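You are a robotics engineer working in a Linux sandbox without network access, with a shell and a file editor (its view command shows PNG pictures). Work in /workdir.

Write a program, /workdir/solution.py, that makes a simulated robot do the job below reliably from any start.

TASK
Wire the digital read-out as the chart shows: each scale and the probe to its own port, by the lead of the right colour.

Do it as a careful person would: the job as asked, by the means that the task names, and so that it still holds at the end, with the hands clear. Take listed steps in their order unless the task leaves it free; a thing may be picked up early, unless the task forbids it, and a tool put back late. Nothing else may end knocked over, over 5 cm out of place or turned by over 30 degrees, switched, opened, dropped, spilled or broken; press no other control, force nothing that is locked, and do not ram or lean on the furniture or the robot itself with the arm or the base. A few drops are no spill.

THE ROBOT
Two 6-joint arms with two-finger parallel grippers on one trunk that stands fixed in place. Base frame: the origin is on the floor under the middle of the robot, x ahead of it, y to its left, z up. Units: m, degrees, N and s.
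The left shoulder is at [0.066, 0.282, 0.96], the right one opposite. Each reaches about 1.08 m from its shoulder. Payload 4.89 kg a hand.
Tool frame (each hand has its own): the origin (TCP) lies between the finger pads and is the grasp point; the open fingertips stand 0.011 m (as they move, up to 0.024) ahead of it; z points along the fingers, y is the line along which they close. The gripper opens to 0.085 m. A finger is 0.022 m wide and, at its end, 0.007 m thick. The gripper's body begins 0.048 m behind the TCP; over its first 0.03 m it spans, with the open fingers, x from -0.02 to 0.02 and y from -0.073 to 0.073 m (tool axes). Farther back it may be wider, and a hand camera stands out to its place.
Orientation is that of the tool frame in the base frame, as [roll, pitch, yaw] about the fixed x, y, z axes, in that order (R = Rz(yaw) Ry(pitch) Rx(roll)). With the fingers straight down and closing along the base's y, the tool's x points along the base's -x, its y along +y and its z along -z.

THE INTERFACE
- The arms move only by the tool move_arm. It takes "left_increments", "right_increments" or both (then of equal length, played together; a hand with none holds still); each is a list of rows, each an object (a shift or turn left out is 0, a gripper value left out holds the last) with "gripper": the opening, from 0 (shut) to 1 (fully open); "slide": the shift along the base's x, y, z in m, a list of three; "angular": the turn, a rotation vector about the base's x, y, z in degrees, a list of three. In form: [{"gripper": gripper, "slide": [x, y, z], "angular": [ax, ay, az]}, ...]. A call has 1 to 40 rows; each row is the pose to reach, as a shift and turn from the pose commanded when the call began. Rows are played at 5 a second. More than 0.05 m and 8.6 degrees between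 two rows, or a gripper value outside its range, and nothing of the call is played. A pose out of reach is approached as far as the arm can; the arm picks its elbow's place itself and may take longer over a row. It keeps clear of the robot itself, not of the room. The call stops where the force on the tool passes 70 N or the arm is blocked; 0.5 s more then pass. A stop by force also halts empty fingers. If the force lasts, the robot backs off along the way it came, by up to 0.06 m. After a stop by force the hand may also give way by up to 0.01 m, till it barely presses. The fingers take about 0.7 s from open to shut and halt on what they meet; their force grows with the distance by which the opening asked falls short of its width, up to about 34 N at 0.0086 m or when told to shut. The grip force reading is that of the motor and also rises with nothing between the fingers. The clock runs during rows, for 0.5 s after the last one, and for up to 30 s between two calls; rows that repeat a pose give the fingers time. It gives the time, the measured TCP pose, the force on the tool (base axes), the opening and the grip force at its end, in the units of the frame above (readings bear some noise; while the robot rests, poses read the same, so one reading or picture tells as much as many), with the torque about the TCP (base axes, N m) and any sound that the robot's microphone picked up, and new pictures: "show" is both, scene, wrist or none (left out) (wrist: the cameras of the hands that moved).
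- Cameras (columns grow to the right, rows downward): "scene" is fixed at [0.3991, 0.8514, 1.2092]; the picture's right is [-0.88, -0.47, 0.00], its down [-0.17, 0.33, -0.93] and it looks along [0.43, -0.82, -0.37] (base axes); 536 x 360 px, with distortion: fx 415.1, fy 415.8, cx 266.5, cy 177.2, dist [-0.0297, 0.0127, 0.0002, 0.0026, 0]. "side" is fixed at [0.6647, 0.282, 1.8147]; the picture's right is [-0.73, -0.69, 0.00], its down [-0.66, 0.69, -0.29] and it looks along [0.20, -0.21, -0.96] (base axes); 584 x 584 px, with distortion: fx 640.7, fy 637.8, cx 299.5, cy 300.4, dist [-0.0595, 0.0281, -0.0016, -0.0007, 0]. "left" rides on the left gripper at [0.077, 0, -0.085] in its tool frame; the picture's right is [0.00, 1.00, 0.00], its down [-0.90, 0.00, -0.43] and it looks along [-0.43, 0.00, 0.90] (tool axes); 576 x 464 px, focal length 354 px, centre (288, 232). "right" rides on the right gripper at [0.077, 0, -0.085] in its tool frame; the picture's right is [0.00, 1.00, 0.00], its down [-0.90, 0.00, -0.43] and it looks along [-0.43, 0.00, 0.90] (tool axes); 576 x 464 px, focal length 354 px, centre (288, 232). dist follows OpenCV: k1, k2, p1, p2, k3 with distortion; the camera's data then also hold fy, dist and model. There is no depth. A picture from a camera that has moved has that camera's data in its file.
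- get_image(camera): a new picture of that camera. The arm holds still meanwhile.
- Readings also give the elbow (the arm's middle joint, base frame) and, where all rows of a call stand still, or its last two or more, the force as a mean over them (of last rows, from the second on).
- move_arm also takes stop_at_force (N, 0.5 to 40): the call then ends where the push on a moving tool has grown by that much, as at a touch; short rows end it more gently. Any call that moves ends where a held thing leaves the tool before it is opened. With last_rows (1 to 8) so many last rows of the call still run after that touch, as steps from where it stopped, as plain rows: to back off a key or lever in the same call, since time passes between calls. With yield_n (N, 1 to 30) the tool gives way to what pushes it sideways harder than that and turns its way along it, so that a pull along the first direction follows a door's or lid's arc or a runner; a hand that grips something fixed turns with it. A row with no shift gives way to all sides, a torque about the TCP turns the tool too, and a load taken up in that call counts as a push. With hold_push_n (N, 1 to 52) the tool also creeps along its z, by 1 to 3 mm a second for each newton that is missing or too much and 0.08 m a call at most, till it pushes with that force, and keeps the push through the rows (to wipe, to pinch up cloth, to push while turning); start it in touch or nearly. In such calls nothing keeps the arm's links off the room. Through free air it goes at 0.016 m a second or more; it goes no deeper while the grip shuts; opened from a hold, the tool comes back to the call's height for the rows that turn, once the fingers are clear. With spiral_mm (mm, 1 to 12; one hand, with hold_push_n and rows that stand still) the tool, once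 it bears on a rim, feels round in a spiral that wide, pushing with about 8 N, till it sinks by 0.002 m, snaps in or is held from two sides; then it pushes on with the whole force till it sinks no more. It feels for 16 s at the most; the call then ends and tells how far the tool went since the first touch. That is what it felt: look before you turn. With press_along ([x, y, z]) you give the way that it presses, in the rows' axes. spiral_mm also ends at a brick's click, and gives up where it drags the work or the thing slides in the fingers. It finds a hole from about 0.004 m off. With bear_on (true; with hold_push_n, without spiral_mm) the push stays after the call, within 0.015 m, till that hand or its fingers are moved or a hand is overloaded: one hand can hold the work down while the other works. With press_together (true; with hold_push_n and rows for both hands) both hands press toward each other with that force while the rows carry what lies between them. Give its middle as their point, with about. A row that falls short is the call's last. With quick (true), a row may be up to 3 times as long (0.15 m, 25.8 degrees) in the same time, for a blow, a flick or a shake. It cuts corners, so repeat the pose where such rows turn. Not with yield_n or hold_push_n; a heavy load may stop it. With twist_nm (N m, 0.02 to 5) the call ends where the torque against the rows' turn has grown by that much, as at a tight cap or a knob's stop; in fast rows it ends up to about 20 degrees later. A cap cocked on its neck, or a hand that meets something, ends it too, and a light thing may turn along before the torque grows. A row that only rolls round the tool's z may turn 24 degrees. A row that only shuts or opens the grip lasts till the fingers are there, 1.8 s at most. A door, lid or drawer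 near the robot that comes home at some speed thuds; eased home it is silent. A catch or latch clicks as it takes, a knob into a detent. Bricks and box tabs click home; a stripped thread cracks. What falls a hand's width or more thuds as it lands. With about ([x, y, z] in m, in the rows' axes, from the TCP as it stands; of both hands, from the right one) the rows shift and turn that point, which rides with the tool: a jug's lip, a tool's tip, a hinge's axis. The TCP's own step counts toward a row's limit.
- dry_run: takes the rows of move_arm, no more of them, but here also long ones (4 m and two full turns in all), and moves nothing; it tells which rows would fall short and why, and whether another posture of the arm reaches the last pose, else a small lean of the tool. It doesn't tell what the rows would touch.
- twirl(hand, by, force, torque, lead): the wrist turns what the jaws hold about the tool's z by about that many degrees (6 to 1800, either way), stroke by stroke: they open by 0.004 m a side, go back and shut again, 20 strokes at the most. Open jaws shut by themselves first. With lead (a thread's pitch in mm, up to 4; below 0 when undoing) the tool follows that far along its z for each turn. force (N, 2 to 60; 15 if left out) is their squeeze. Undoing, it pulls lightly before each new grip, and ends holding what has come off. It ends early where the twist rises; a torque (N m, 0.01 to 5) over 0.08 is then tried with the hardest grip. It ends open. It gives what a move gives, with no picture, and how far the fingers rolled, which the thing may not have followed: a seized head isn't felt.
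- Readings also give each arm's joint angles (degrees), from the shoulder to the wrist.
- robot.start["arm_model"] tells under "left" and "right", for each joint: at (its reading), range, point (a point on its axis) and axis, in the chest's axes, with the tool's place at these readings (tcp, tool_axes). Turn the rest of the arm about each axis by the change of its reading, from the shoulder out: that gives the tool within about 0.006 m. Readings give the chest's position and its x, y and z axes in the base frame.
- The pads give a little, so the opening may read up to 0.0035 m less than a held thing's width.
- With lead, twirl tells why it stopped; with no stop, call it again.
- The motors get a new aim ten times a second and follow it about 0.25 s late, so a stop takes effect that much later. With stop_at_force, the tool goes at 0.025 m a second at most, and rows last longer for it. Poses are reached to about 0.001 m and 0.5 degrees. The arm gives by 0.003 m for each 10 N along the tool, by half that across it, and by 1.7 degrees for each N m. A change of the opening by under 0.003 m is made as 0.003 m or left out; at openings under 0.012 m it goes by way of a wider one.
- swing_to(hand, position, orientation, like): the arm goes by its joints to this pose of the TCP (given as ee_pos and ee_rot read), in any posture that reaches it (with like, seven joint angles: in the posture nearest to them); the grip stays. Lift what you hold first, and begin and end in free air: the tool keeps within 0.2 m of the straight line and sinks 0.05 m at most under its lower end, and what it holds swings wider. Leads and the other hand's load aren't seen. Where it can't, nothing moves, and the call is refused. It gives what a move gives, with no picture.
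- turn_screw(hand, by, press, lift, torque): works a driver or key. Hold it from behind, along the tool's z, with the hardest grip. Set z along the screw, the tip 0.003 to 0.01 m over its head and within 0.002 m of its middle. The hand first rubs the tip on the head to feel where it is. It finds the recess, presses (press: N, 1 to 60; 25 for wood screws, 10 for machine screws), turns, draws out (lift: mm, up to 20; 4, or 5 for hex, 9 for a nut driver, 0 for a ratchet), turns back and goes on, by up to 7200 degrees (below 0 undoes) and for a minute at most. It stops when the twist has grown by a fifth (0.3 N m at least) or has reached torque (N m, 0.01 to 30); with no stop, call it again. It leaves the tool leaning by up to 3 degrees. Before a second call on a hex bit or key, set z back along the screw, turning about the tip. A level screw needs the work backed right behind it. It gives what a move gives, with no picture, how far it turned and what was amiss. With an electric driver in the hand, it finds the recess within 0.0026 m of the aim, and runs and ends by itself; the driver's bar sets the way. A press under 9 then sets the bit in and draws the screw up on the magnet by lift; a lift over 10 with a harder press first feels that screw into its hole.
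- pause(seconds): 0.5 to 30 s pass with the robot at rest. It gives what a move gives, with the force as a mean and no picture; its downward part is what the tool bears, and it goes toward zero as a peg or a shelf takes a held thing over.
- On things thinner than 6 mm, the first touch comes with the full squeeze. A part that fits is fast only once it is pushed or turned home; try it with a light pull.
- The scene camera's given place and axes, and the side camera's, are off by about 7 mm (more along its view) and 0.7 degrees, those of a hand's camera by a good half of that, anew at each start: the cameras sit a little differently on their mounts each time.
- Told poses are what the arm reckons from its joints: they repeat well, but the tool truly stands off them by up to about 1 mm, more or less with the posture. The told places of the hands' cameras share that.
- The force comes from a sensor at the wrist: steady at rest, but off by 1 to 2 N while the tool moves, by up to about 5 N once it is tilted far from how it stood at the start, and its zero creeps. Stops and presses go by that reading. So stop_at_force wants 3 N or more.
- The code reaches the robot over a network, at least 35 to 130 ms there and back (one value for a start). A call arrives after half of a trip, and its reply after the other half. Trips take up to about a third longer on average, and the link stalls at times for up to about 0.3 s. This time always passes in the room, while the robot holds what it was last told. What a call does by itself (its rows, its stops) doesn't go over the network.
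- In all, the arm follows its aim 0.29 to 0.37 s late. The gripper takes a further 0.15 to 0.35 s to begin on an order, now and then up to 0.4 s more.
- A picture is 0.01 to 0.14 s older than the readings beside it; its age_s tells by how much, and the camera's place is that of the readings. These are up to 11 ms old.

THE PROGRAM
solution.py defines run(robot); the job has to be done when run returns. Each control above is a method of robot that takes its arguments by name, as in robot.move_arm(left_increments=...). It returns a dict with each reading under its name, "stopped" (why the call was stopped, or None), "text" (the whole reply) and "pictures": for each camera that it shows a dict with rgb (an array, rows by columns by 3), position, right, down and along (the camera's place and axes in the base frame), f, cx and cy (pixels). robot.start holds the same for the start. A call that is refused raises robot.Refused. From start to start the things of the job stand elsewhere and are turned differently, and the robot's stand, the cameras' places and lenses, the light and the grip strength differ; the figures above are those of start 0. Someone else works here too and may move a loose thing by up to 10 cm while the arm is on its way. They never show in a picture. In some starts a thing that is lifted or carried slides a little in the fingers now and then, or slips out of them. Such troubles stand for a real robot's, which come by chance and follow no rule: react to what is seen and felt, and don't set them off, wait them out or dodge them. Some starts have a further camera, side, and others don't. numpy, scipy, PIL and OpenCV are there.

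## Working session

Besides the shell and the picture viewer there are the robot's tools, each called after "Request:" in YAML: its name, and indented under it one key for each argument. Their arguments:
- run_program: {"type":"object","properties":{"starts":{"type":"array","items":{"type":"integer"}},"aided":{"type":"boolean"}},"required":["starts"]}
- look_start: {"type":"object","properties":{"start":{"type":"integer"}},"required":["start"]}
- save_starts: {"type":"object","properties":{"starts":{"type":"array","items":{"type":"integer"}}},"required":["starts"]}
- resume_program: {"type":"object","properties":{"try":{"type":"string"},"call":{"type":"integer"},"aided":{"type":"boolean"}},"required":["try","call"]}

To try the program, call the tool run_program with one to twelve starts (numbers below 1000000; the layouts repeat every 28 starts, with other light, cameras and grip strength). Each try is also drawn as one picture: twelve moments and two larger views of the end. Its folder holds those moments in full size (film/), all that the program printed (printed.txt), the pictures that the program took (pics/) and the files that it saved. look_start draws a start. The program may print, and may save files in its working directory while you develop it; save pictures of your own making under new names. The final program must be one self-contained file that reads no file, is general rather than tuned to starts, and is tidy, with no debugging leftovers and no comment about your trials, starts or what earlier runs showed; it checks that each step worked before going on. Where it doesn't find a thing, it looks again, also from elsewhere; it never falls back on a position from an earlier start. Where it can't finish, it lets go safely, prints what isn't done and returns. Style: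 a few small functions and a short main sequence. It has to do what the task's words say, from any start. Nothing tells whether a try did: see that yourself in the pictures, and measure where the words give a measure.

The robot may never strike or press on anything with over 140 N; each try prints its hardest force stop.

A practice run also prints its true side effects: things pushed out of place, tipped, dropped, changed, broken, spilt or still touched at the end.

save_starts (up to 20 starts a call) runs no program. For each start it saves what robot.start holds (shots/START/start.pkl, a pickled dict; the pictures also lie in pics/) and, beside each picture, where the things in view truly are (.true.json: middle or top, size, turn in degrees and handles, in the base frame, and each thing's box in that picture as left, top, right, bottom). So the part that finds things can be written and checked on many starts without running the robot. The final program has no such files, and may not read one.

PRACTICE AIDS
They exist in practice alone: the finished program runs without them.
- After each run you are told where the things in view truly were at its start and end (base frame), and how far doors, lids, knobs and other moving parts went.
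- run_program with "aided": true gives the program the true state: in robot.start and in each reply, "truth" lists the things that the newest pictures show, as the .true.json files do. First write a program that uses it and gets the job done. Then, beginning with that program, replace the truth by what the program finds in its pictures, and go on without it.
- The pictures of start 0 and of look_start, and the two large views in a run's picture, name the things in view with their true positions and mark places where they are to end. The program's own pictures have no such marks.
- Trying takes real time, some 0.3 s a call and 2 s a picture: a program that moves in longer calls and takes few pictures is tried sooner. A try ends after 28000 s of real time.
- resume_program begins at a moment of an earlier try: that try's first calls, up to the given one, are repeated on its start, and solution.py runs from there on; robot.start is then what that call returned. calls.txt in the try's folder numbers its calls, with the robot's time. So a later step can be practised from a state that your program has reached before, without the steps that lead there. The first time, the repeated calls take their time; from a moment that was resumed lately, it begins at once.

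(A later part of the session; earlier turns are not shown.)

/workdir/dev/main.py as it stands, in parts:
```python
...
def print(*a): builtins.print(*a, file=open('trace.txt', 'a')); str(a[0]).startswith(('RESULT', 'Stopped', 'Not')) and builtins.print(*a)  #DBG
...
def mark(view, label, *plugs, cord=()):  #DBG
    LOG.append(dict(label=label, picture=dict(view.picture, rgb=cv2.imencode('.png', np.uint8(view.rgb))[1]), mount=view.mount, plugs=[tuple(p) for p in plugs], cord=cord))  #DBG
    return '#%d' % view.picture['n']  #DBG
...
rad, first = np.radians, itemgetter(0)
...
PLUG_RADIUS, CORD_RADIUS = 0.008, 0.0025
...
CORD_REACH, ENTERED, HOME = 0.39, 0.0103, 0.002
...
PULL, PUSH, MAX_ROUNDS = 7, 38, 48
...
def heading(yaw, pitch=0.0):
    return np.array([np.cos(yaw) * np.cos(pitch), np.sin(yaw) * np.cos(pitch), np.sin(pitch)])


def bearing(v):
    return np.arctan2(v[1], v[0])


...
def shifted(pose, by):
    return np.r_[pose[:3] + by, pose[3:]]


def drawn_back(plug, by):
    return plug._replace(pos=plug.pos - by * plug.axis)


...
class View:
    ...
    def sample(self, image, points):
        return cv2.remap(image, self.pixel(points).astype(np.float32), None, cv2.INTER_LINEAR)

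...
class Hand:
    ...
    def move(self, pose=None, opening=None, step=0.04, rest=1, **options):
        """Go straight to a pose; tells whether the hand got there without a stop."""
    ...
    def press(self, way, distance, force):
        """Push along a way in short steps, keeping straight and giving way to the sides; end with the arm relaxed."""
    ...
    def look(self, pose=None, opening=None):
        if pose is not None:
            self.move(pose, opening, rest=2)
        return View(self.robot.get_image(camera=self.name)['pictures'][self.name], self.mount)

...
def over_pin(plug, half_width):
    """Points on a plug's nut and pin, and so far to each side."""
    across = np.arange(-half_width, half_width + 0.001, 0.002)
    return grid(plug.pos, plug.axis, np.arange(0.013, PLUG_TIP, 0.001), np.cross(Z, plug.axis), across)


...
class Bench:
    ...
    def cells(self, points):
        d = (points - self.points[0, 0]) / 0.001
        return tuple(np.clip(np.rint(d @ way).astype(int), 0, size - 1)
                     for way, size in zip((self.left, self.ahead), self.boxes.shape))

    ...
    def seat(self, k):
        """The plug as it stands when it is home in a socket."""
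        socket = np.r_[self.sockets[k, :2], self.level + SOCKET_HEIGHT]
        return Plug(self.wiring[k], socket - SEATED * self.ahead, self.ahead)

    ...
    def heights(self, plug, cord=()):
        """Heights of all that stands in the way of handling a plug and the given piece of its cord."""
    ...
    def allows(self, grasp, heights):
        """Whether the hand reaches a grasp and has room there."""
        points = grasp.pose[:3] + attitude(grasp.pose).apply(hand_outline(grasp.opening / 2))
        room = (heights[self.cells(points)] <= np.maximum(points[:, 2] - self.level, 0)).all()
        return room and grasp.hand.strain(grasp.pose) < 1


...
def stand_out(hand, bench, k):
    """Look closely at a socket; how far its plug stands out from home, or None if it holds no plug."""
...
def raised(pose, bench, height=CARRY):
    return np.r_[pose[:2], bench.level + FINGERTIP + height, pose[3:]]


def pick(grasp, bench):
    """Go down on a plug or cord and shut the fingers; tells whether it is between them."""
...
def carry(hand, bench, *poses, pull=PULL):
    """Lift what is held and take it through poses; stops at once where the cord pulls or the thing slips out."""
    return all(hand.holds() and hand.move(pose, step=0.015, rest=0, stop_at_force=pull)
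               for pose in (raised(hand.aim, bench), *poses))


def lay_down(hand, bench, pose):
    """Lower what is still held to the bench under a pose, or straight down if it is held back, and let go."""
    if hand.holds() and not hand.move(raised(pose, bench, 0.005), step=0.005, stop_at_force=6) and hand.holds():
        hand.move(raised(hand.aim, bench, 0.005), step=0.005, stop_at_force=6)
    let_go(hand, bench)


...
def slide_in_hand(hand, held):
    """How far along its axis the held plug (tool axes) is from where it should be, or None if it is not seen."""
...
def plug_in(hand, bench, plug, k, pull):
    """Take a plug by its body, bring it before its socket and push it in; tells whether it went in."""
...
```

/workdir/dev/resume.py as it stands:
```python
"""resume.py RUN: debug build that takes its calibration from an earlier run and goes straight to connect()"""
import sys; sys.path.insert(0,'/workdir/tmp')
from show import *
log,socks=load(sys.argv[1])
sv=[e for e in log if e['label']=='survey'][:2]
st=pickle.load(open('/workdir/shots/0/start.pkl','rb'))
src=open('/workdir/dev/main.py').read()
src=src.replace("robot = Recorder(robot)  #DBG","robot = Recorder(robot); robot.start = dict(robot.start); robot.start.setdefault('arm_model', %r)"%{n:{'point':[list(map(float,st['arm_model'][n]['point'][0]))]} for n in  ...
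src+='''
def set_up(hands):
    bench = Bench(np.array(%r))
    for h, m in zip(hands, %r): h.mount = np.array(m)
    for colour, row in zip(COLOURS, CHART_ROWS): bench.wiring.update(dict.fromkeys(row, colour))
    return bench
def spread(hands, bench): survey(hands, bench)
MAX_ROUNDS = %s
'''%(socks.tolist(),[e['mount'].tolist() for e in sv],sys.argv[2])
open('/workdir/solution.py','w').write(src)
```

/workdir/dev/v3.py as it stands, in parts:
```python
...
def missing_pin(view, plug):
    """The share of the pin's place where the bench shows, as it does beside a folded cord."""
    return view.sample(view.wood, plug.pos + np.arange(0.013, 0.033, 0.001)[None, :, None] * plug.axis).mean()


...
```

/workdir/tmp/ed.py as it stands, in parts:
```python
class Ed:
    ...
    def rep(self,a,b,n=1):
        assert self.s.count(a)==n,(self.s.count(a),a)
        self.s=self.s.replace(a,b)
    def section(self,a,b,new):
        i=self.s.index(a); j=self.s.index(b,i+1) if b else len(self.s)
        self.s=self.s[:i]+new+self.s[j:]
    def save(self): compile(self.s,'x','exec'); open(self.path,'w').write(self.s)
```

```bash
cd /workdir && sed -n 660,1000p dev/main.py
```

```text
def clear_spot(bench, plug, grasp, target, taker):
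    """Where to set down a held lead so that its plug lies in the open near a target; the hand's pose and that spot."""
    heights = bench.heights(plug, bench.cord(plug))
    inland = cv2.erode(bench.top, np.ones((31, 31)))
    clearance = 0.001 * cv2.distanceTransform(inland & (heights == 0), cv2.DIST_L2, 3)
    spots = bench.points[::12, ::12].reshape(-1, 3) + PLUG_RADIUS * Z
    spots = spots[((spots - bench.origin) @ bench.ahead < -0.08) & (apart(spots, plug.pos) > 0.03)]
    costs = 0.15 * apart(spots, target) - np.minimum(clearance[bench.cells(spots)], 0.045)
    for other in bench.seated.values():
        if other.colour == plug.colour:
            costs += np.maximum(apart(spots, other.pos) - CORD_REACH, 0)
    options = [(costs[i] + 0.01 * abs(turn), spots[i], turn) for i in np.argsort(costs)[:400]
               for turn in rad([0, 35, -35, 70, -70])]
    for _, spot, turn in sorted(options, key=first):
        spin = Rotation.from_rotvec(turn * Z)
        goal = grasp.pose + [0, 0, 0, turn, 0, 0]
        goal[:2] = (spot + spin.apply(grasp.pose[:3] - plug.pos))[:2]
        retake = bench.grasp(taker, spot, spin.apply(heading(bearing(plug.axis))), opening=0.04)
        if (taker.strain(retake.pose) < 0.95 and bench.allows(retake, heights) and clearance[bench.cells(goal[:3])] > 0
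                and bench.allows(grasp._replace(pose=shifted(goal, 0.007 * Z)), heights)):
            return goal, spot
    return grasp.pose, plug.pos


# ---------------------------------------------------------------- handling

def raised(pose, bench, height=CARRY):
    return np.r_[pose[:2], bench.level + FINGERTIP + height, pose[3:]]


def pick(grasp, bench):
    """Go down on a plug or cord and shut the fingers; tells whether it is between them."""
    hand = grasp.hand
    hand.move(raised(grasp.pose, bench), grasp.opening)
    hand.move(shifted(grasp.pose, 0.02 * Z), step=0.02, rest=0)
    hand.move(grasp.pose, step=0.002, rest=2, stop_at_force=6)
    if hand.pose[2] < grasp.pose[2] + 0.002:
        hand.grip(0)
        print('   gripped %.1f' % (1000 * hand.width), 'off', (1000 * (hand.pose - grasp.pose)[:3]).round(1), hand.reply[hand.name + '_force'], hand.reply[hand.name + '_grasp_force'])  #DBG
        if -0.0035 < hand.width - grasp.thickness < 0.0015:
            return True
    print('   PICK FAILED', mark(hand.look(), 'pickfail'))  #DBG
    let_go(hand, bench)
    return False


def let_go(hand, bench):
    hand.grip(max(hand.width + 0.007, OPEN_CORD))
    hand.move(raised(hand.aim, bench, 0.12), step=0.015)


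def carry(hand, bench, *poses, pull=PULL):
    """Lift what is held and take it through poses; stops at once where the cord pulls or the thing slips out."""
    return all(hand.holds() and hand.move(pose, step=0.015, rest=0, stop_at_force=pull)
               for pose in (raised(hand.aim, bench), *poses))


def lay_down(hand, bench, pose):
    """Lower what is still held to the bench under a pose, or straight down if it is held back, and let go."""
    if hand.holds() and not hand.move(raised(pose, bench, 0.005), step=0.005, stop_at_force=6) and hand.holds():
        hand.move(raised(hand.aim, bench, 0.005), step=0.005, stop_at_force=6)
    let_go(hand, bench)


def tug(hand, bench, plug, target, taker, tries=1, in_sight=True):
    """Move a plug into the open near a target, for a hand to take it there; a repeated try holds it elsewhere."""
    grasps = tug_grasps(hand, bench, plug, in_sight)
    if not grasps:
        print('   NO TUG GRASP')  #DBG
        return
    grasp = grasps[9 * max(tries - 2, 0) % len(grasps)]
    held = grasp.pose[:3]
    if apart(held, plug.pos) > 0.1:  # held this far back, the plug can only be dragged after the hand
        plug, target = plug._replace(pos=held), held + 0.08 * unit(held - plug.pos) - 0.05 * bench.ahead
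    goal, spot = clear_spot(bench, plug, grasp, target, taker)
    hanging = apart(held, plug.pos)
    print('   tug at %.0f mm, roll %.0f, by' % (1000 * hanging, np.degrees(grasp.pose[5])), (1000 * (goal - grasp.pose)[:2]).round(), np.degrees(goal[3] - grasp.pose[3]).round())  #DBG
    if pick(grasp, bench):
        over = raised(np.r_[(goal[:3] + spot) / 2, goal[3:]], bench, CARRY + 0.5 * hanging)
        carry(hand, bench, over)
        mark(hand.look(), 'tug')  #DBG
        lay_down(hand, bench, goal)


def hold_down(hands, hand, bench, colour, away_from):
    """Hold a lead by its outer plug, so that it stays where it is while the other hand draws a lead off it."""
    plugs = [plug for plug in bench.loose if plug.colour == colour and apart(plug.pos, away_from) > 0.35]
    if plugs:
        print('job', hand.name, colour, '-> hold')  #DBG
        _, plug = look_again(hands, hand, bench, max(plugs, key=lambda plug: hand.side * plug.pos[1]))
        if plug and (grasps := tug_grasps(hand, bench, plug)):
            pick(grasps[0], bench)


def haul_in(hands, bench, k, tries):
    """Draw up the cord of a plug that is out of sight, as when it hangs over the edge, and lay it down again."""
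    end = bench.cord_end(bench.wiring[k])
    if end is None:
        return
    hand = min(hands, key=lambda hand: np.linalg.norm(hand.base - end.pos))
    print('job', hand.name, show(end, bench), '-> haul')  #DBG
    look_again(hands, hand, bench, end)
    grasps = tug_grasps(hand, bench, end, in_sight=False)
    if grasps and pick(grasp := grasps[17 * (tries // 2 % 4) % len(grasps)], bench):
        anchor = next((plug.pos for plug in bench.seated.values() if plug.colour == end.colour), bench.sockets[k])
        high = raised(np.r_[anchor - 0.08 * bench.ahead, hand.aim[3:]], bench, HAUL)
        goal, _ = clear_spot(bench, end._replace(pos=grasp.pose[:3]), grasp, high, hand)
        carry(hand, bench, hand.within_reach(high), hand.within_reach(shifted(high, -0.13 * end.axis)))
        mark(hand.look(), 'tug')  #DBG
        lay_down(hand, bench, goal)


def push_home(hand, bench, home):
    """Push the held plug into its socket, given the hand's pose with the plug right in; tells whether it entered."""
    def short():
        return (home - hand.pose)[:3] @ bench.ahead

    hand.press(bench.ahead, short() - 0.009, 12)
    print('   push 12 short %.1f' % (1000 * short()), hand.force)  #DBG
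    if short() > ENTERED:
        hand.move(rest=3, hold_push_n=20, spiral_mm=6, press_along=bench.ahead.tolist())
        print('   SPIRAL short %.1f' % (1000 * short()), 1000 * (hand.pose - home)[:3], hand.force)  #DBG
    if short() > ENTERED or not hand.holds():
        return False
    hand.press(bench.ahead, short() + 0.003, PUSH)
    print('   push 30 short %.1f' % (1000 * short()))  #DBG
    return True


def press_again(hand, bench, plug, behind, opening, distance):
    """Close the fingers on a plug in its socket, so far behind its middle, and push it on."""
    grasp = bench.grasp(hand, drawn_back(plug, behind).pos, plug.axis)
    hand.move(raised(grasp.pose, bench), OPEN_PLUG)
    if hand.move(grasp.pose, step=0.004, stop_at_force=6):
        hand.grip(opening)
        hand.press(plug.axis, distance, PUSH)
        print('   SHOULDER' if opening else '   REGRIP', 1000 * (hand.pose - grasp.pose)[:3], hand.width)  #DBG
    let_go(hand, bench)


def secure(hands, bench, k):
    """See whether a socket holds its plug, and press that home if it stands out; tells whether it is in there."""
    hand = owner(hands, k)
    clear_way(hands, hand)
    out = stand_out(hand, bench, k)
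    for allowed, behind, opening in ((HOME / 2, 0.004, 0), (HOME, 0.03, 0.009)):  # by the body, then from behind it
        if out is not None and out > allowed:
            press_again(hand, bench, drawn_back(bench.seat(k), out), behind, opening, out + 0.007)
            out = stand_out(hand, bench, k)
    bench.seated.pop(k, None)
    if out is not None:
        bench.seated[k] = bench.seat(k)
    bench.home[k] = out is not None and out <= HOME
    return out is not None


def slide_in_hand(hand, held):
    """How far along its axis the held plug (tool axes) is from where it should be, or None if it is not seen."""
    view, tool = hand.look(), attitude(hand.pose)
    plug = Plug(held.colour, hand.pose[:3] + tool.apply(held.pos), tool.apply(held.axis))
    score, fit = fit_plug([view], plug, [0, 1])
    print('   in hand %.2f %.1f' % (score, 1000 * (fit.pos - plug.pos) @ plug.axis), mark(view, 'hand', fit))  #DBG
    if score > 0.6 and hand.width > PLUG_RADIUS and np.linalg.norm(fit.pos - plug.pos) < 0.007:
        return (fit.pos - plug.pos) @ plug.axis


def plug_in(hand, bench, plug, k, pull):
    """Take a plug by its body, bring it before its socket and push it in; tells whether it went in."""
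    grasp = bench.grasp(hand, plug.pos, plug.axis)
    if not pick(grasp, bench):
        return False
    tool = attitude(hand.pose).inv()
    held = Plug(plug.colour, tool.apply(plug.pos - hand.pose[:3]) * [1, 0, 1], tool.apply(plug.axis))
    home = np.r_[bench.seat(k).pos, bench.yaw, LEAN, 0]
    home = shifted(home, -attitude(home).apply(held.pos))
    before = shifted(home, -0.024 * bench.ahead)
    at_pick = slide_in_hand(hand, held)
    if at_pick is None or abs(at_pick) > 0.0035:
        let_go(hand, bench)
        return False
    if carry(hand, bench, raised(before, bench), pull=pull) and hand.move(before, step=0.005, stop_at_force=pull):
        later = slide_in_hand(hand, held)
        if later is not None:
            if push_home(hand, bench, shifted(home, (at_pick - later) * bench.ahead)):
                let_go(hand, bench)
                return True
            print('   PUSH FAILED', mark(hand.look(), 'failed'))  #DBG
            hand.move(before, step=0.003, stop_at_force=40)
    print('   BACK')  #DBG
    carry(hand, bench, raised(grasp.pose, bench))
    lay_down(hand, bench, grasp.pose)
    return False


def measure(hand, bench, plug, view):
    """A plug's place and slope from a close picture and a second one from behind it; None if they disagree."""
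    views = [view, hand.look(raised(bench.grasp(hand, plug.pos, plug.axis).pose, bench), OPEN_PLUG)]
    _, fit = fit_plug(views, plug, [0, 1, 2, 3, 4])
    print('   refit %.2f' % _, (1000 * (fit.pos - plug.pos)).round(1), 'pitch %.1f' % np.degrees(slope(fit.axis)), 'yaw %.1f' % np.degrees(wrap(bearing(fit.axis) - bearing(plug.axis))), mark(views[1], 'second', fit))  #DBG
    if fit.pos[2] < plug.pos[2] + 0.0015 and abs(slope(fit.axis)) < rad(5):
        _, fit = fit_plug(views, plug, [0, 1, 3])
    if min(plug_score(view, fit) for view in views) > 0.6:
        return fit._replace(pos=np.r_[fit.pos[:2], max(fit.pos[2], plug.pos[2])])


def look_again(hands, hand, bench, plug):
    """A close picture of a plug, and the plug as it lies now; None for it if it is no longer there."""
    clear_way(hands, hand)
    view = close_look(hand, bench, plug)
    bench.note(view)
    near = [found for _, found in find_plugs(view, plug.colour, bench) if apart(found.pos, plug.pos) < 0.025]
    print('   close' if near else '   NOT THERE', mark(view, 'close', *near[:1], cord=bench.cord((near + [plug])[0])))  #DBG
    return view, near[0] if near else None


def work_on(hands, bench, plug, k, tries):
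    """Plug in a plug if it lies ready for that, else move it into the open."""
    def ready(plug):
        heights = bench.heights(plug)
        heights[heights < PLUG_RADIUS] *= tries < 6  # after many tries, let the fingers feel for cords in their way
        grasp = bench.grasp(hand, plug.pos, plug.axis)
        return hand is taker and abs(slope(plug.axis)) < rad(24) and bench.allows(grasp, heights)

    taker = owner(hands, k)
    hand = min(hands, key=lambda hand: (hand.stretch(np.r_[plug.pos, 0, 0, 0]) > 0.98, hand is not taker))
    print('job', hand.name, show(plug, bench), '->', k)  #DBG
    view, near = look_again(hands, hand, bench, plug)
    measured = near and ready(near) and measure(hand, bench, near, view)
    if measured and ready(measured) and tries % 4:
        if plug_in(hand, bench, measured, k, PULL if tries < 3 else 2 * PULL):
            secure(hands, bench, k)
    elif near or tries > 1:
        tug(hand, bench, measured or near or plug, (2 * plug.pos + bench.sockets[k]) / 3, taker, tries, bool(near))


# ---------------------------------------------------------------- the job

def set_up(hands):
    """Find and measure the sockets, and read from the chart which colour belongs in each."""
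    rough = find_sockets(hands)
    left, right = [calibrate(hand, rough) for hand in hands]
    bench = Bench(np.vstack([left[:4], right[4:]]))
    reader = min(hands, key=lambda hand: np.linalg.norm(hand.base - bench.origin))
    for colour, row in zip(read_chart(reader, bench), CHART_ROWS):
        bench.wiring.update(dict.fromkeys(row, colour))
    return bench


def spread(hands, bench):
    """Draw each lead lengthwise to its own side, so that no plug has to be carried across another lead."""
    tries, drawn = Counter(), {}
    survey(hands, bench)
    while job := next_to_spread(hands, bench, tries):
        plug, k, outer, target = job
        tries[k, outer] += 1
        hand = owner(hands, k)
        other = hands[hand is hands[0]]
        if outer and tries[k, outer] > 1:  # it may be wound round the lead that the other hand drew last
            hold_down(hands, other, bench, drawn.get(other), away_from=plug.pos)
        print('job', hand.name, show(plug, bench), '-> out' if outer else '-> in')  #DBG
        _, plug = look_again(hands, hand, bench, plug)
        if plug:
            tug(hand, bench, plug, target, taker=hand)
            drawn[hand] = plug.colour
        if other.holds():
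            let_go(other, bench)
        survey(hands, bench)


def connect(hands, bench):
    """Fill the sockets until a last close look finds all plugs home; one that keeps failing waits for the others."""
    tries = Counter()
    for _ in range(MAX_ROUNDS):
        if empty := [k for k in ORDER if k not in bench.seated]:
            k = min(empty, key=lambda k: tries[k] // 3)
            tries[k] += 1
            if plug := plug_for(bench, k):
                work_on(hands, bench, plug, k, tries[k])
            elif not secure(hands, bench, k):
                haul_in(hands, bench, k, tries[k])
        elif all([secure(hands, bench, k) and bench.home[k] for k in range(len(NAMES))]):
            return
        survey(hands, bench)
    raise GiveUp('too many tries')


def run(robot):
    robot = Recorder(robot)  #DBG
    hands, bench = [Hand(robot, 'left'), Hand(robot, 'right')], None
    try:
        bench = set_up(hands)
        spread(hands, bench)
        connect(hands, bench)
        print('RESULT t', hands[0].reply['t'])  #DBG
        print('All four leads are connected as the chart shows.')
    except (GiveUp, robot.Refused) as reason:
        missing = [name for k, name in enumerate(NAMES) if not (bench and bench.home.get(k))]
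        print(f'Not finished, {reason}. No plug is home in: {", ".join(missing)}.')
    finally:  #DBG
        pickle.dump((LOG, bench and bench.sockets), open('log.pkl', 'wb'))  #DBG
    for hand in hands:
        if hand.holds():
            lay_down(hand, bench, hand.aim)
        hand.park()
```

```bash
cd /workdir && ls runs | tail -15 && grep -n "seat\|job\|TUG\|REGRIP\|SHOULDER\|push" runs/027_start49/trace.txt | sed -n 1,90p | cut -c1-150; cat dev/resume2.py; cat tmp/ed.py
```

```text
023_start36
024_start36
025_start36
026_start36
027_start46
027_start47
027_start48
027_start49
027_start50
027_start51
027_start52
027_start53
027_start55
027_start64
027_start82
4:job right y(-141,-352,-103) -> out
9:job left r(-133,345,95) -> out
14:job left g(-174,276,89) -> out
19:job right b(-33,-227,-89) -> out
24:job right blue -> hold
27:job left r(-117,401,91) -> out
32:job left r(-63,43,-82) -> in
37:job right b(-73,-37,83) -> in
42:job left r(-115,17,-83) -> 2
55:   push 12 short 8.7 [-3.7 -1.5  0.8]
64:   push 30 short -3.2
65:   seat 2 score 0.92 [-0.1  0.1  0. ] #227
67:job right y(-84,-91,56) -> 5
72:job right y(-139,-156,44) -> 5
86:   push 12 short 6.5 [-6.6  0.6  0.5]
95:   push 30 short -3.4
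96:   seat 5 score 0.92 [2.  1.1 0. ] #283
106:   REGRIP [11.8442 -0.0956 -2.999 ] 0.0155
107:   seat 5 score 0.93 [3.2 0.9 0. ] #299
114:   SHOULDER [ 2.549   0.1924 -1.399 ] 0.0099
115:   seat 5 score 0.91 [3.5 1.8 0. ] #312
117:job left g(-177,27,-88) -> 3
130:   push 12 short 9.0 [-3.4 -1.6  1.3]
140:   push 30 short -4.5
141:   seat 3 score 0.92 [0.4 0.2 0. ] #351
143:job right b(-2,-8,100) -> 4
145:   NO TUG GRASP
147:job right b(-3,-9,100) -> 4
149:   NO TUG GRASP
151:job right b(-2,-9,100) -> 4
153:   NO TUG GRASP
155:job left g(-193,428,89) -> 1
168:   push 12 short 8.5 [-3.6 -1.9  1.4]
178:   push 30 short -5.4
179:   seat 1 score 0.92 [-0.3  0.2  0. ] #411
181:job right b(-109,-473,-109) -> 6
194:   push 12 short 7.0 [-5.8 -1.3  0.1]
203:   push 30 short -3.1
204:   seat 6 score 0.86 [-0.2  0.1  0. ] #449
206:job left r(-117,488,79) -> 0
220:   push 12 short 6.6 [-5.   0.2  1.2]
228:   push 30 short -3.3
229:   seat 0 score 0.93 [ 0.  -0.2  0. ] #487
231:job right y(-179,-475,-85) -> 7
244:   push 12 short 6.8 [-6.1  1.   0.7]
253:   push 30 short -4.7
254:   seat 7 score 0.91 [-0.3  0.3  0. ] #525
256:job right b(-3,-8,106) -> 4
258:   NO TUG GRASP
260:job right b(-3,-8,105) -> 4
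262:   NO TUG GRASP
264:job right b(-3,-8,105) -> 4
266:   NO TUG GRASP
268:job right b(-3,-8,106) -> 4
270:   NO TUG GRASP
272:job right b(-3,-8,105) -> 4
274:   NO TUG GRASP
276:job right b(-3,-8,105) -> 4
278:   NO TUG GRASP
280:job right b(-3,-8,106) -> 4
282:   NO TUG GRASP
284:job right b(-3,-8,105) -> 4
286:   NO TUG GRASP
288:job right b(-3,-8,105) -> 4
290:   NO TUG GRASP
292:job right b(-2,-8,105) -> 4
294:   NO TUG GRASP
296:job right b(-3,-8,106) -> 4
298:   NO TUG GRASP
300:job right b(-3,-8,106) -> 4
302:   NO TUG GRASP
304:job right b(-3,-8,106) -> 4
306:   NO TUG GRASP
308:job right b(-3,-8,106) -> 4
310:   NO TUG GRASP
312:job right b(-2,-8,105) -> 4
314:   NO TUG GRASP
316:job right b(-2,-8,105) -> 4
318:   NO TUG GRASP
320:job right b(-2,-8,105) -> 4
322:   NO TUG GRASP
324:job right b(-3,-8,105) -> 4
326:   NO TUG GRASP
328:job right b(-3,-8,105) -> 4
330:   NO TUG GRASP
332:job right b(-6,8,116) -> 4
334:   NO TUG GRASP
336:job right b(-3,-8,105) -> 4
338:   NO TUG GRASP
340:job right b(-3,-8,105) -> 4
"""resume2.py RUN ROUNDS: like resume.py, calibration parsed from trace.txt"""
import sys,pickle,re,numpy as np
t=open('/workdir/runs/%s/trace.txt'%sys.argv[1]).read().split('\n')
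mounts=[];socks=[]
for l in [l for l in t if ' mount ' in l][:2]:
    mounts.append([float(x) for x in l.split('[')[1].split(']')[0].split()])
    s=[[float(x)/1000 for x in p.split()[-3:]] for p in l.split('yaw')[1].split('|')]
    socks+=s[:4] if not socks else s[-4:]
st=pickle.load(open('/workdir/shots/0/start.pkl','rb'))
src=open('/workdir/dev/main.py').read()
src=src.replace("robot = Recorder(robot)  #DBG","robot = Recorder(robot); robot.start = dict(robot.start); robot.start.setdefault('arm_model', %r)"%{n:{'point':[list(map(float,st['arm_model'][n]['point'][0]))]} for n in ('left','right')})
src+='''
def set_up(hands):
    bench = Bench(np.array(%r))
    for h, m in zip(hands, %r): h.mount = np.array(m)
    for colour, row in zip(COLOURS, CHART_ROWS): bench.wiring.update(dict.fromkeys(row, colour))
    return bench
MAX_ROUNDS = %s
'''%(socks,mounts,sys.argv[2])
if 'spread' not in sys.argv: src+='def spread(hands, bench): survey(hands, bench)\n'
open('/workdir/solution.py','w').write(src)
class Ed:
    def __init__(self,path='/workdir/dev/main.py'): self.path=path; self.s=open(path).read()
    def rep(self,a,b,n=1):
        assert self.s.count(a)==n,(self.s.count(a),a)
        self.s=self.s.replace(a,b)
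    def section(self,a,b,new):
        i=self.s.index(a); j=self.s.index(b,i+1) if b else len(self.s)
        self.s=self.s[:i]+new+self.s[j:]
    def save(self): compile(self.s,'x','exec'); open(self.path,'w').write(self.s)
```

```bash
cd /workdir && cp dev/main.py dev/v4.py && cat > tmp/e20.py <<'EOF'
import sys; sys.path.insert(0,'/workdir/tmp')
from ed import Ed
e=Ed()
e.rep('''            fits = [(score - 0.3 * view.sample(view.wood, over_pin(plug, 0)[:, :20]).mean(), plug) for score, plug in fits]
            found.append(max(fits, key=first))
''','''            found.append(max(((score - 0.3 * missing_pin(view, plug), plug) for score, plug in fits), key=first))
''')
e.rep('''def pin_is_bare(view, plug):''','''def missing_pin(view, plug):
    """The share of bare wood where a plug's pin should be."""
    return view.sample(view.wood, over_pin(plug, 0)[:, :20]).mean()


def pin_is_bare(view, plug):''')
e.rep('''def secure(hands, bench, k):''','''def unplug(hand, bench, plug):
    """Pull a plug out of its socket and lay it down in front of it."""
    grasp = bench.grasp(hand, plug.pos, plug.axis)
    away = shifted(grasp.pose, -0.11 * plug.axis)
    print('   UNPLUG')  #DBG
    if pick(grasp, bench):
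        hand.press(-plug.axis, 0.02, PUSH)
        carry(hand, bench, raised(away, bench))
        lay_down(hand, bench, away)


def secure(hands, bench, k):''')
e.rep('''            out = stand_out(hand, bench, k)
    bench.seated.pop(k, None)
''','''            out = stand_out(hand, bench, k)
    if out is not None and out > HOME:  # something may be caught in front of it
        unplug(hand, bench, drawn_back(bench.seat(k), out))
        out = stand_out(hand, bench, k)
    bench.seated.pop(k, None)
''')
e.rep('''def slide_in_hand(hand, held):
    """How far along its axis the held plug (tool axes) is from where it should be, or None if it is not seen."""
''','''def slide_in_hand(hand, held, lifted):
    """How far along its axis the held plug (tool axes) is from where it should be; None if it is unfit to go in."""
''')
e.rep('''    if score > 0.6 and hand.width > PLUG_RADIUS and np.linalg.norm(fit.pos - plug.pos) < 0.007:
        return (fit.pos - plug.pos) @ plug.axis
''','''    in_place = score > 0.6 and hand.width > PLUG_RADIUS and np.linalg.norm(fit.pos - plug.pos) < 0.007
    if lifted and not pin_is_bare(view, fit): print('   PIN NOT BARE')  #DBG
    if in_place and (not lifted or pin_is_bare(view, fit)):
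        return (fit.pos - plug.pos) @ plug.axis


def free_pin(grasp, bench, plug):
    """If another lead crosses the pin of the plug just taken, draw the pin out from under it."""
    back = grasp._replace(pose=shifted(grasp.pose, 0.002 * Z - 0.035 * heading(bearing(plug.axis))))
    if bench.heights(plug)[bench.cells(over_pin(plug, 0.006))].any() and bench.allows(back, bench.boxes):
        grasp.hand.move(back.pose, step=0.005, stop_at_force=PULL)
        print('   DRAWN BACK', mark(grasp.hand.look(), 'drawn'))  #DBG
''')
e.rep('at_pick = slide_in_hand(hand, held)','at_pick = slide_in_hand(hand, held, lifted=False)')
e.rep('later = slide_in_hand(hand, held)','later = slide_in_hand(hand, held, lifted=True)')
e.rep('''        return False
    if carry(hand, bench, raised(before, bench), pull=pull)''','''        return False
    free_pin(grasp, bench, plug)
    if carry(hand, bench, raised(before, bench), pull=pull)''')
e.save()
EOF
python tmp/e20.py && python dev/resume2.py 027_start49 3 && sed -n 66,84p runs/027_start49/trace.txt | cut -c1-170; sed -n 244,252p runs/027_start49/calls.txt | cut -c1-150
```

```text
survey #230 #231 2 r(-117,488,78) g(-177,28,-88) g(-189,524,86) b(-106,-65,82) b(-103,-559,-93) y(-137,-557,-76) y(-84,-91,56)
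job right y(-84,-91,56) -> 5
   close #234
   tug at 0 mm, roll 0, by [-50. -69.] 0.0
   gripped 4.3 off [ 0.3 -0.3  1.1] [0.2, -0.3, 2.9] 32.9
survey #247 #248 2 r(-117,488,79) g(-189,524,86) g(-177,28,-88) b(-124,-62,98) b(-124,-559,-87) y(-160,-571,-41) y(-139,-156,44)
job right y(-139,-156,44) -> 5
   close #251
   refit 0.92 [-0.4 -0.3  0.1] pitch -0.5 yaw -0.2 #253
   gripped 15.8 off [ 0.1 -0.2  0.2] [-1.5, 0.6, 1.2] 32.7
   in hand 0.88 -0.5 #258
   in hand 0.84 -1.1 #262
      step 12.9 [-0.1 -0.2 -0.3] [0. 0. 0.] w15.8 
      step 9.7 [-0.1  0.1 -0.2] [0. 0. 0.] w15.8 
      step 7.1 [ 0.   0.1 -0.1] [0. 0. 0.] w15.8 
      step 3.5 [-0.1  0.2 -0.3] [0. 0. 0.] w15.8 
      step 1.9 [-2.7 -1.4  0.9] [-0.  -0.  -0.1] w15.8 
      step 0.0 [-7.3 -1.5  1.1] [-0.  -0.2 -0.1] w15.8 
      step -2.4 [-9.6 -1.   1.1] [-0.  -0.4 -0.1] w15.8 
244 516.0 s move_arm
245 518.4 s move_arm
246 520.5 s move_arm
247 520.6 s get_image
248 520.9 s get_image
249 524.0 s move_arm
250 526.5 s move_arm
251 526.6 s get_image
252 530.7 s move_arm
```

Request:
resume_program:
  try: "027_start49"
  call: 248

```text
start 49: the program ran to its end; ended at 742 s after 127 calls; force stops 0; side effects: none; picture: runs/028_start49/film.png
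truly, at the start (base frame, m): red lead middle [0.749, 0.08, 0.744]; red plug middle [0.712, 0.336, 0.748], turned -174.0 degrees; red plug middle [0.827, -0.166, 0.748], turned 21.0 degrees; green lead middle [0.666, 0.006, 0.743]; green plug middle [0.669, 0.265, 0.748], turned 0.0 degrees; green plug middle [0.662, -0.253, 0.748], turned 178.0 degrees; blue lead middle [0.811, 0.004, 0.743]; blue plug middle [0.816, 0.261, 0.748], turned 179.0 degrees; blue plug middle [0.811, -0.254, 0.748], turned -2.0 degrees; yellow lead middle [0.757, -0.129, 0.744]; yellow plug middle [0.82, 0.123, 0.748], turned -149.0 degrees; yellow plug middle [0.7, -0.382, 0.748], turned -12.0 degrees
truly, at the end (base frame, m): red lead middle [0.711, 0.228, 0.749]; red plug middle [0.727, 0.478, 0.748], turned -11.0 degrees; red plug middle [0.83, 0.058, 0.774], turned 90.0 degrees; green lead middle [0.682, 0.167, 0.749]; green plug middle [0.651, 0.417, 0.748], turned -1.0 degrees; green plug middle [0.83, 0.006, 0.774], turned 90.0 degrees; blue lead middle [0.7, -0.214, 0.753]; blue plug middle [0.83, -0.046, 0.774], turned -90.0 degrees; blue plug middle [0.7, -0.464, 0.748], turned 8.0 degrees; yellow lead middle [0.69, -0.264, 0.755]; yellow plug middle [0.83, -0.098, 0.774], turned -90.0 degrees; yellow plug middle [0.661, -0.516, 0.748], turned 0.0 degrees
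Not finished, too many tries. No plug is home in: X scale, Y scale, Z scale, probe.
```

```bash
cd /workdir && grep -v "step\|relaxed" runs/028_start49/trace.txt | cut -c1-170 | head -40; python tmp/show.py 028_start49 3 0.7 close second hand drawn n=0-25
```

```text
   survey doubts 2 0.8554468021817904
   seat 2 score 0.93 [ 0. -0.  0.] #7
survey #3 #4 2 r(-117,488,79) g(-177,28,-88) g(-189,524,86) b(-124,-62,98) b(-125,-559,-87) y(-161,-571,-42) y(-139,-156,44)
job right y(-139,-156,44) -> 5
   close #10
   refit 0.92 [-0.1 -0.4 -0.2] pitch -0.0 yaw -0.4 #12
   gripped 15.8 off [-0.   0.2  0.5] [-1.6, 1.0, 0.6] 32.6
   in hand 0.88 -1.1 #17
   DRAWN BACK #19
   in hand 0.85 -0.9 #23
   push 12 short 6.9 [-6.5  0.4  0.5]
   push 30 short -3.6
   seat 5 score 0.92 [-0.5 -0.   0. ] #43
survey #46 #47 25 r(-117,488,79) g(-176,27,-88) g(-189,524,87) b(-127,-61,92) b(-125,-559,-87) y(-180,-478,-87)
job left g(-176,27,-88) -> 3
   close #50
   refit 0.92 [-0.3  0.1  0.3] pitch -0.6 yaw -0.3 #52
   gripped 15.8 off [ 0.3  0.2 -0. ] [-0.3, 0.6, 2.2] 33.0
   in hand 0.89 -0.1 #57
   in hand 0.88 -1.3 #61
   push 12 short 7.6 [-3.7 -1.6  1.2]
   push 30 short -5.1
   seat 3 score 0.92 [0.2 0.5 0. ] #82
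survey #85 #86 235 r(-117,489,79) g(-193,428,89) b(-127,-61,92) b(-124,-559,-87) y(-180,-478,-87)
job right b(-127,-61,92) -> 4
   close #89
   refit 0.91 [ 0.5  0.2 -1.3] pitch -0.0 yaw -0.1 #91
   gripped 15.8 off [ 0.4 -0.3  0.2] [0.0, 0.6, 0.5] 32.6
   in hand 0.89 -0.8 #96
   in hand 0.83 -1.2 #100
   push 12 short 6.2 [-5.8 -1.5  1.6]
   push 30 short -4.9
   seat 4 score 0.88 [-0.1  0.1  0. ] #121
survey #124 #125 2345 r(-117,488,79) g(-192,428,88) b(-145,-435,-83) y(-183,-485,-91)
Not finished, too many tries. No plug is home in: X scale, Y scale, Z scale, probe.
5
```

View /workdir/tmp/a.png

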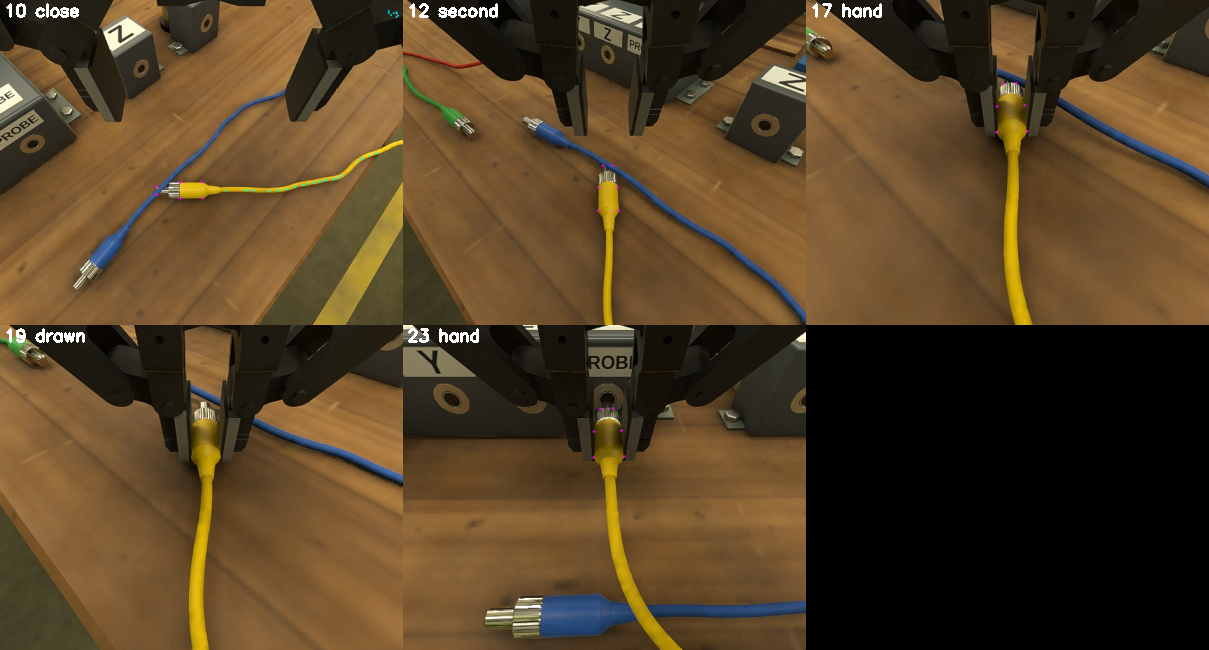

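Request:
resume_program:
  try: "027_start49"
  call: 316

```text
start 49: the program ran to its end; ended at 962 s after 156 calls; force stops 0; side effects: none; picture: runs/029_start49/film.png
truly, at the start (base frame, m): red lead middle [0.749, 0.08, 0.744]; red plug middle [0.712, 0.336, 0.748], turned -174.0 degrees; red plug middle [0.827, -0.166, 0.748], turned 21.0 degrees; green lead middle [0.666, 0.006, 0.743]; green plug middle [0.669, 0.265, 0.748], turned 0.0 degrees; green plug middle [0.662, -0.253, 0.748], turned 178.0 degrees; blue lead middle [0.811, 0.004, 0.743]; blue plug middle [0.816, 0.261, 0.748], turned 179.0 degrees; blue plug middle [0.811, -0.254, 0.748], turned -2.0 degrees; yellow lead middle [0.757, -0.129, 0.744]; yellow plug middle [0.82, 0.123, 0.748], turned -149.0 degrees; yellow plug middle [0.7, -0.382, 0.748], turned -12.0 degrees
truly, at the end (base frame, m): red lead middle [0.711, 0.228, 0.749]; red plug middle [0.727, 0.478, 0.748], turned -11.0 degrees; red plug middle [0.83, 0.058, 0.774], turned 90.0 degrees; green lead middle [0.654, 0.256, 0.743]; green plug middle [0.655, 0.513, 0.748], turned -3.0 degrees; green plug middle [0.666, -0.002, 0.748], turned 2.0 degrees; blue lead middle [0.711, -0.204, 0.745]; blue plug middle [0.795, 0.038, 0.748], turned 154.0 degrees; blue plug middle [0.694, -0.459, 0.748], turned -176.0 degrees; yellow lead middle [0.679, -0.255, 0.753]; yellow plug middle [0.83, -0.098, 0.774], turned -90.0 degrees; yellow plug middle [0.662, -0.501, 0.748], turned -170.0 degrees
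Not finished, too many tries. No plug is home in: X scale, Y scale, Y port, Z port, Z scale, probe.
```

```bash
cd /workdir && grep -v "step\|relaxed" runs/029_start49/trace.txt | cut -c1-170 | head -50; python tmp/show.py 029_start49 4 0.55 close seat5 tug survey n=0-160
```

```text
   survey doubts 2 0.8365065783110699
   seat 2 score 0.92 [ 0.2 -0.   0. ] #7
   survey doubts 5 0.7042907892438048
   seat 5 score 0.91 [3.3 2.  0. ] #10
   REGRIP [13.2199 -0.413  -0.6042] 0.0155
   seat 5 score 0.92 [3.  1.1 0. ] #26
   SHOULDER [ 2.7601  0.4774 -0.3042] 0.0083
   seat 5 score 0.93 [4.3 1.1 0. ] #40
   UNPLUG
   gripped 15.5 off [ 0.2 -0.1 -0.1] [-2.4, -1.1, 0.7] 33.1
   seat 5 score 0.00 [0. 0. 0.] #59
survey #3 #4 2 r(-117,488,79) g(-189,524,86) g(-177,28,-89) b(-109,-473,-109) y(-179,-475,-85) y(-14,-66,1)
survey #62 #63 2 r(-117,488,79) g(-177,27,-89) g(-189,524,86) b(-140,-471,-87) b(-84,22,73) y(-134,-77,10) y(-179,-475,-85)
job right y(-134,-77,10) -> 5
   close #66
   refit 0.92 [-0.5  0.4 -0.8] pitch 0.5 yaw 0.3 #68
   gripped 15.5 off [0.2 0.7 0.2] [-1.9, 0.6, 1.3] 33.1
   in hand 0.88 -1.3 #73
   DRAWN BACK #75
   in hand 0.85 -1.6 #79
   PIN NOT BARE
   BACK
survey #87 #88 2 r(-117,488,79) g(-177,27,-88) g(-189,524,86) b(-136,-449,-88) b(-65,36,64) y(-177,-473,-67) y(-135,-76,13)
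job right y(-135,-76,13) -> 5
   close #91
   refit 0.91 [-0.1  0.6 -1. ] pitch 0.3 yaw 0.7 #93
   gripped 15.5 off [-0.4  0.4  0.2] [-2.2, 0.8, 0.9] 32.7
   in hand 0.88 -1.1 #98
   DRAWN BACK #100
   in hand 0.85 -2.1 #104
   PIN NOT BARE
   BACK
survey #112 #113 2 r(-117,488,79) g(-189,524,86) g(-177,28,-89) b(-51,47,65) b(-148,-429,-87) y(-179,-472,-68) y(-134,-75,14)
job right y(-134,-75,14) -> 5
   close #116
   refit 0.92 [-0.1  0.6 -1.2] pitch 1.4 yaw -0.0 #118
   gripped 15.5 off [ 0.1 -0.1  0.2] [-1.6, 0.8, 1.2] 32.7
   in hand 0.88 -1.4 #123
   DRAWN BACK #125
   in hand 0.85 -0.9 #129
   push 12 short 6.5 [-6.8  0.1  0.1]
   push 30 short -10.4
   seat 5 score 0.92 [-0.7  0.4  0. ] #150
survey #153 #154 25 r(-117,488,79) g(-176,27,-88) g(-188,524,86) b(-54,48,63) b(-150,-429,-87) y(-183,-471,-81)
Not finished, too many tries. No plug is home in: X scale, Y scale, Y port, Z port, Z scale, probe.
13
```

View /workdir/tmp/a.png

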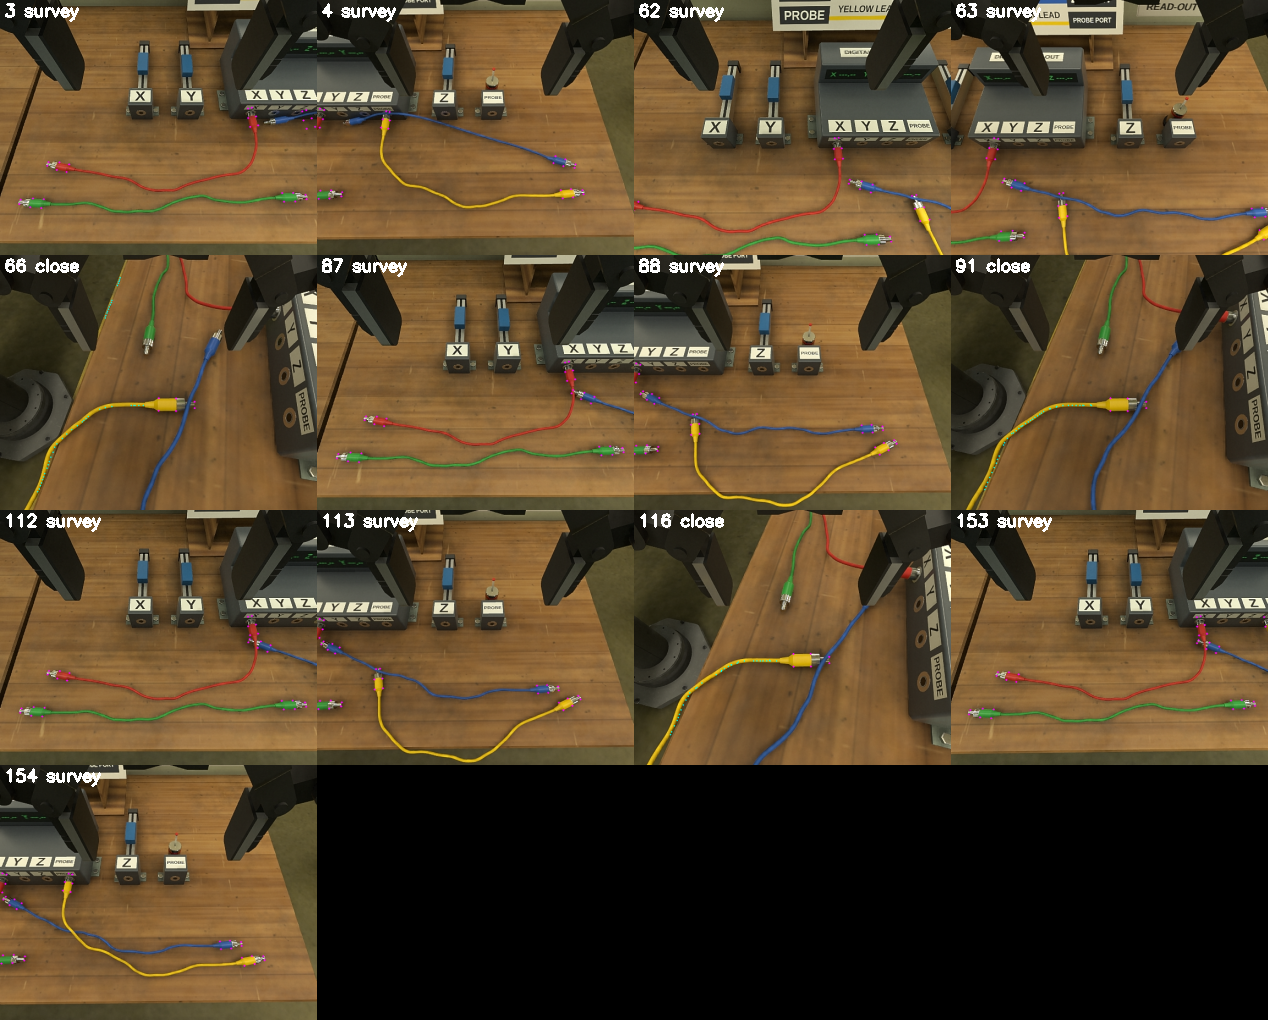

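```bash
cd /workdir && cat > tmp/e21.py <<'EOF'
import sys; sys.path.insert(0,'/workdir/tmp')
from ed import Ed
e=Ed()
e.section('def free_pin(', 'def plug_in(', '''def free_pin(grasp, bench, plug):
    """If another lead crosses the pin of the plug just taken, dip the pin and draw it out from under that lead."""
    crossed = bench.heights(plug)[bench.cells(over_pin(plug, 0.006))].any()
    back = grasp.pose + np.r_[0.02 * Z - 0.035 * heading(bearing(plug.axis)), 0, -rad(35), 0]
    if crossed and bench.allows(grasp._replace(pose=back), bench.boxes):
        grasp.hand.move(back, step=0.005, stop_at_force=PULL)
        print('   DRAWN BACK', mark(grasp.hand.look(), 'drawn'))  #DBG


''')
e.save()
EOF
python tmp/e21.py && python dev/resume2.py 027_start49 3 && wc -l runs/029_start49/calls.txt && grep -n get_image runs/029_start49/calls.txt | tail -32 | head -14
```

```text
472 runs/029_start49/calls.txt
316:316 647.1 s get_image
319:319 649.5 s get_image
320:320 649.9 s get_image
323:323 656.0 s get_image
326:326 663.2 s get_image
342:342 694.5 s get_image
356:356 722.5 s get_image
375:375 763.0 s get_image
378:378 770.1 s get_image
379:379 770.5 s get_image
382:382 778.6 s get_image
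384:384 782.8 s get_image
389:389 790.7 s get_image
391:391 793.4 s get_image
```

Request:
resume_program:
  try: "029_start49"
  call: 379

```text
start 49: the program ran to its end; ended at 965 s after 106 calls; force stops 0; side effects: none; picture: runs/030_start49/film.png
truly, at the start (base frame, m): red lead middle [0.749, 0.08, 0.744]; red plug middle [0.712, 0.336, 0.748], turned -174.0 degrees; red plug middle [0.827, -0.166, 0.748], turned 21.0 degrees; green lead middle [0.666, 0.006, 0.743]; green plug middle [0.669, 0.265, 0.748], turned 0.0 degrees; green plug middle [0.662, -0.253, 0.748], turned 178.0 degrees; blue lead middle [0.811, 0.004, 0.743]; blue plug middle [0.816, 0.261, 0.748], turned 179.0 degrees; blue plug middle [0.811, -0.254, 0.748], turned -2.0 degrees; yellow lead middle [0.757, -0.129, 0.744]; yellow plug middle [0.82, 0.123, 0.748], turned -149.0 degrees; yellow plug middle [0.7, -0.382, 0.748], turned -12.0 degrees
truly, at the end (base frame, m): red lead middle [0.711, 0.227, 0.749]; red plug middle [0.727, 0.478, 0.748], turned -11.0 degrees; red plug middle [0.83, 0.058, 0.774], turned 90.0 degrees; green lead middle [0.693, 0.179, 0.757]; green plug middle [0.645, 0.43, 0.748], turned -171.0 degrees; green plug middle [0.83, 0.006, 0.774], turned 89.0 degrees; blue lead middle [0.693, -0.269, 0.743]; blue plug middle [0.756, -0.028, 0.748], turned -29.0 degrees; blue plug middle [0.709, -0.524, 0.748], turned 6.0 degrees; yellow lead middle [0.68, -0.255, 0.754]; yellow plug middle [0.83, -0.098, 0.774], turned -90.0 degrees; yellow plug middle [0.665, -0.503, 0.748], turned -171.0 degrees
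Not finished, too many tries. No plug is home in: X scale, Y scale, Z port, Z scale, probe.
```

```bash
cd /workdir && grep -v "step\|relaxed" runs/030_start49/trace.txt | cut -c1-170 | head -50; python tmp/show.py 030_start49 4 0.55 close hand drawn tug n=0-160
```

```text
   survey doubts 2 0.8533599657029737
   seat 2 score 0.92 [-0.1  0.   0. ] #7
survey #3 #4 2 r(-117,488,79) g(-189,524,86) g(-177,27,-88) b(-84,21,73) b(-140,-471,-87) y(-176,-474,-65) y(-135,-76,9)
job right y(-135,-76,9) -> 5
   close #10
   refit 0.92 [-0.   0.5 -0.6] pitch 0.8 yaw 0.2 #12
   gripped 15.5 off [-0.  -0.2  0.2] [-2.0, 0.5, 0.8] 32.5
   in hand 0.91 -1.6 #17
   DRAWN BACK #19
   in hand 0.86 -2.1 #23
   push 12 short 6.3 [-5.4 -1.2 -0.1]
   push 30 short -6.2
   seat 5 score 0.92 [-0.4  0.1  0. ] #44
survey #47 #48 25 r(-117,488,79) g(-188,524,86) g(-177,28,-89) b(-139,-471,-86) b(-87,18,68) y(-179,-472,-82)
job left g(-177,28,-89) -> 3
   close #51
   refit 0.92 [-0.4  0.2  0.4] pitch -0.1 yaw -0.4 #53
   gripped 15.8 off [ 0.1 -0.1  0.6] [0.2, 0.5, 1.8] 32.4
   in hand 0.88 -0.5 #58
   in hand 0.86 0.1 #62
   push 12 short 8.2 [-6.2  0.5  1. ]
   push 30 short -7.4
   seat 3 score 0.91 [0.1 0.3 0. ] #83
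survey #86 #87 235 r(-117,489,79) g(-193,429,88) b(-87,18,68) b(-139,-471,-86) y(-180,-472,-82)
job right b(-87,18,68) -> 4
   close #90
   tug at 8 mm, roll 0, by [ -6. -37.] 0.0
   gripped 15.8 off [ 0.5 -0.1  1.2] [0.0, -0.1, 3.2] 32.7
survey #103 #104 235 r(-117,488,79) g(-197,440,98) b(-93,-16,61) b(-136,-494,-85) y(-180,-473,-82)
Not finished, too many tries. No plug is home in: X scale, Y scale, Z port, Z scale, probe.
9
```

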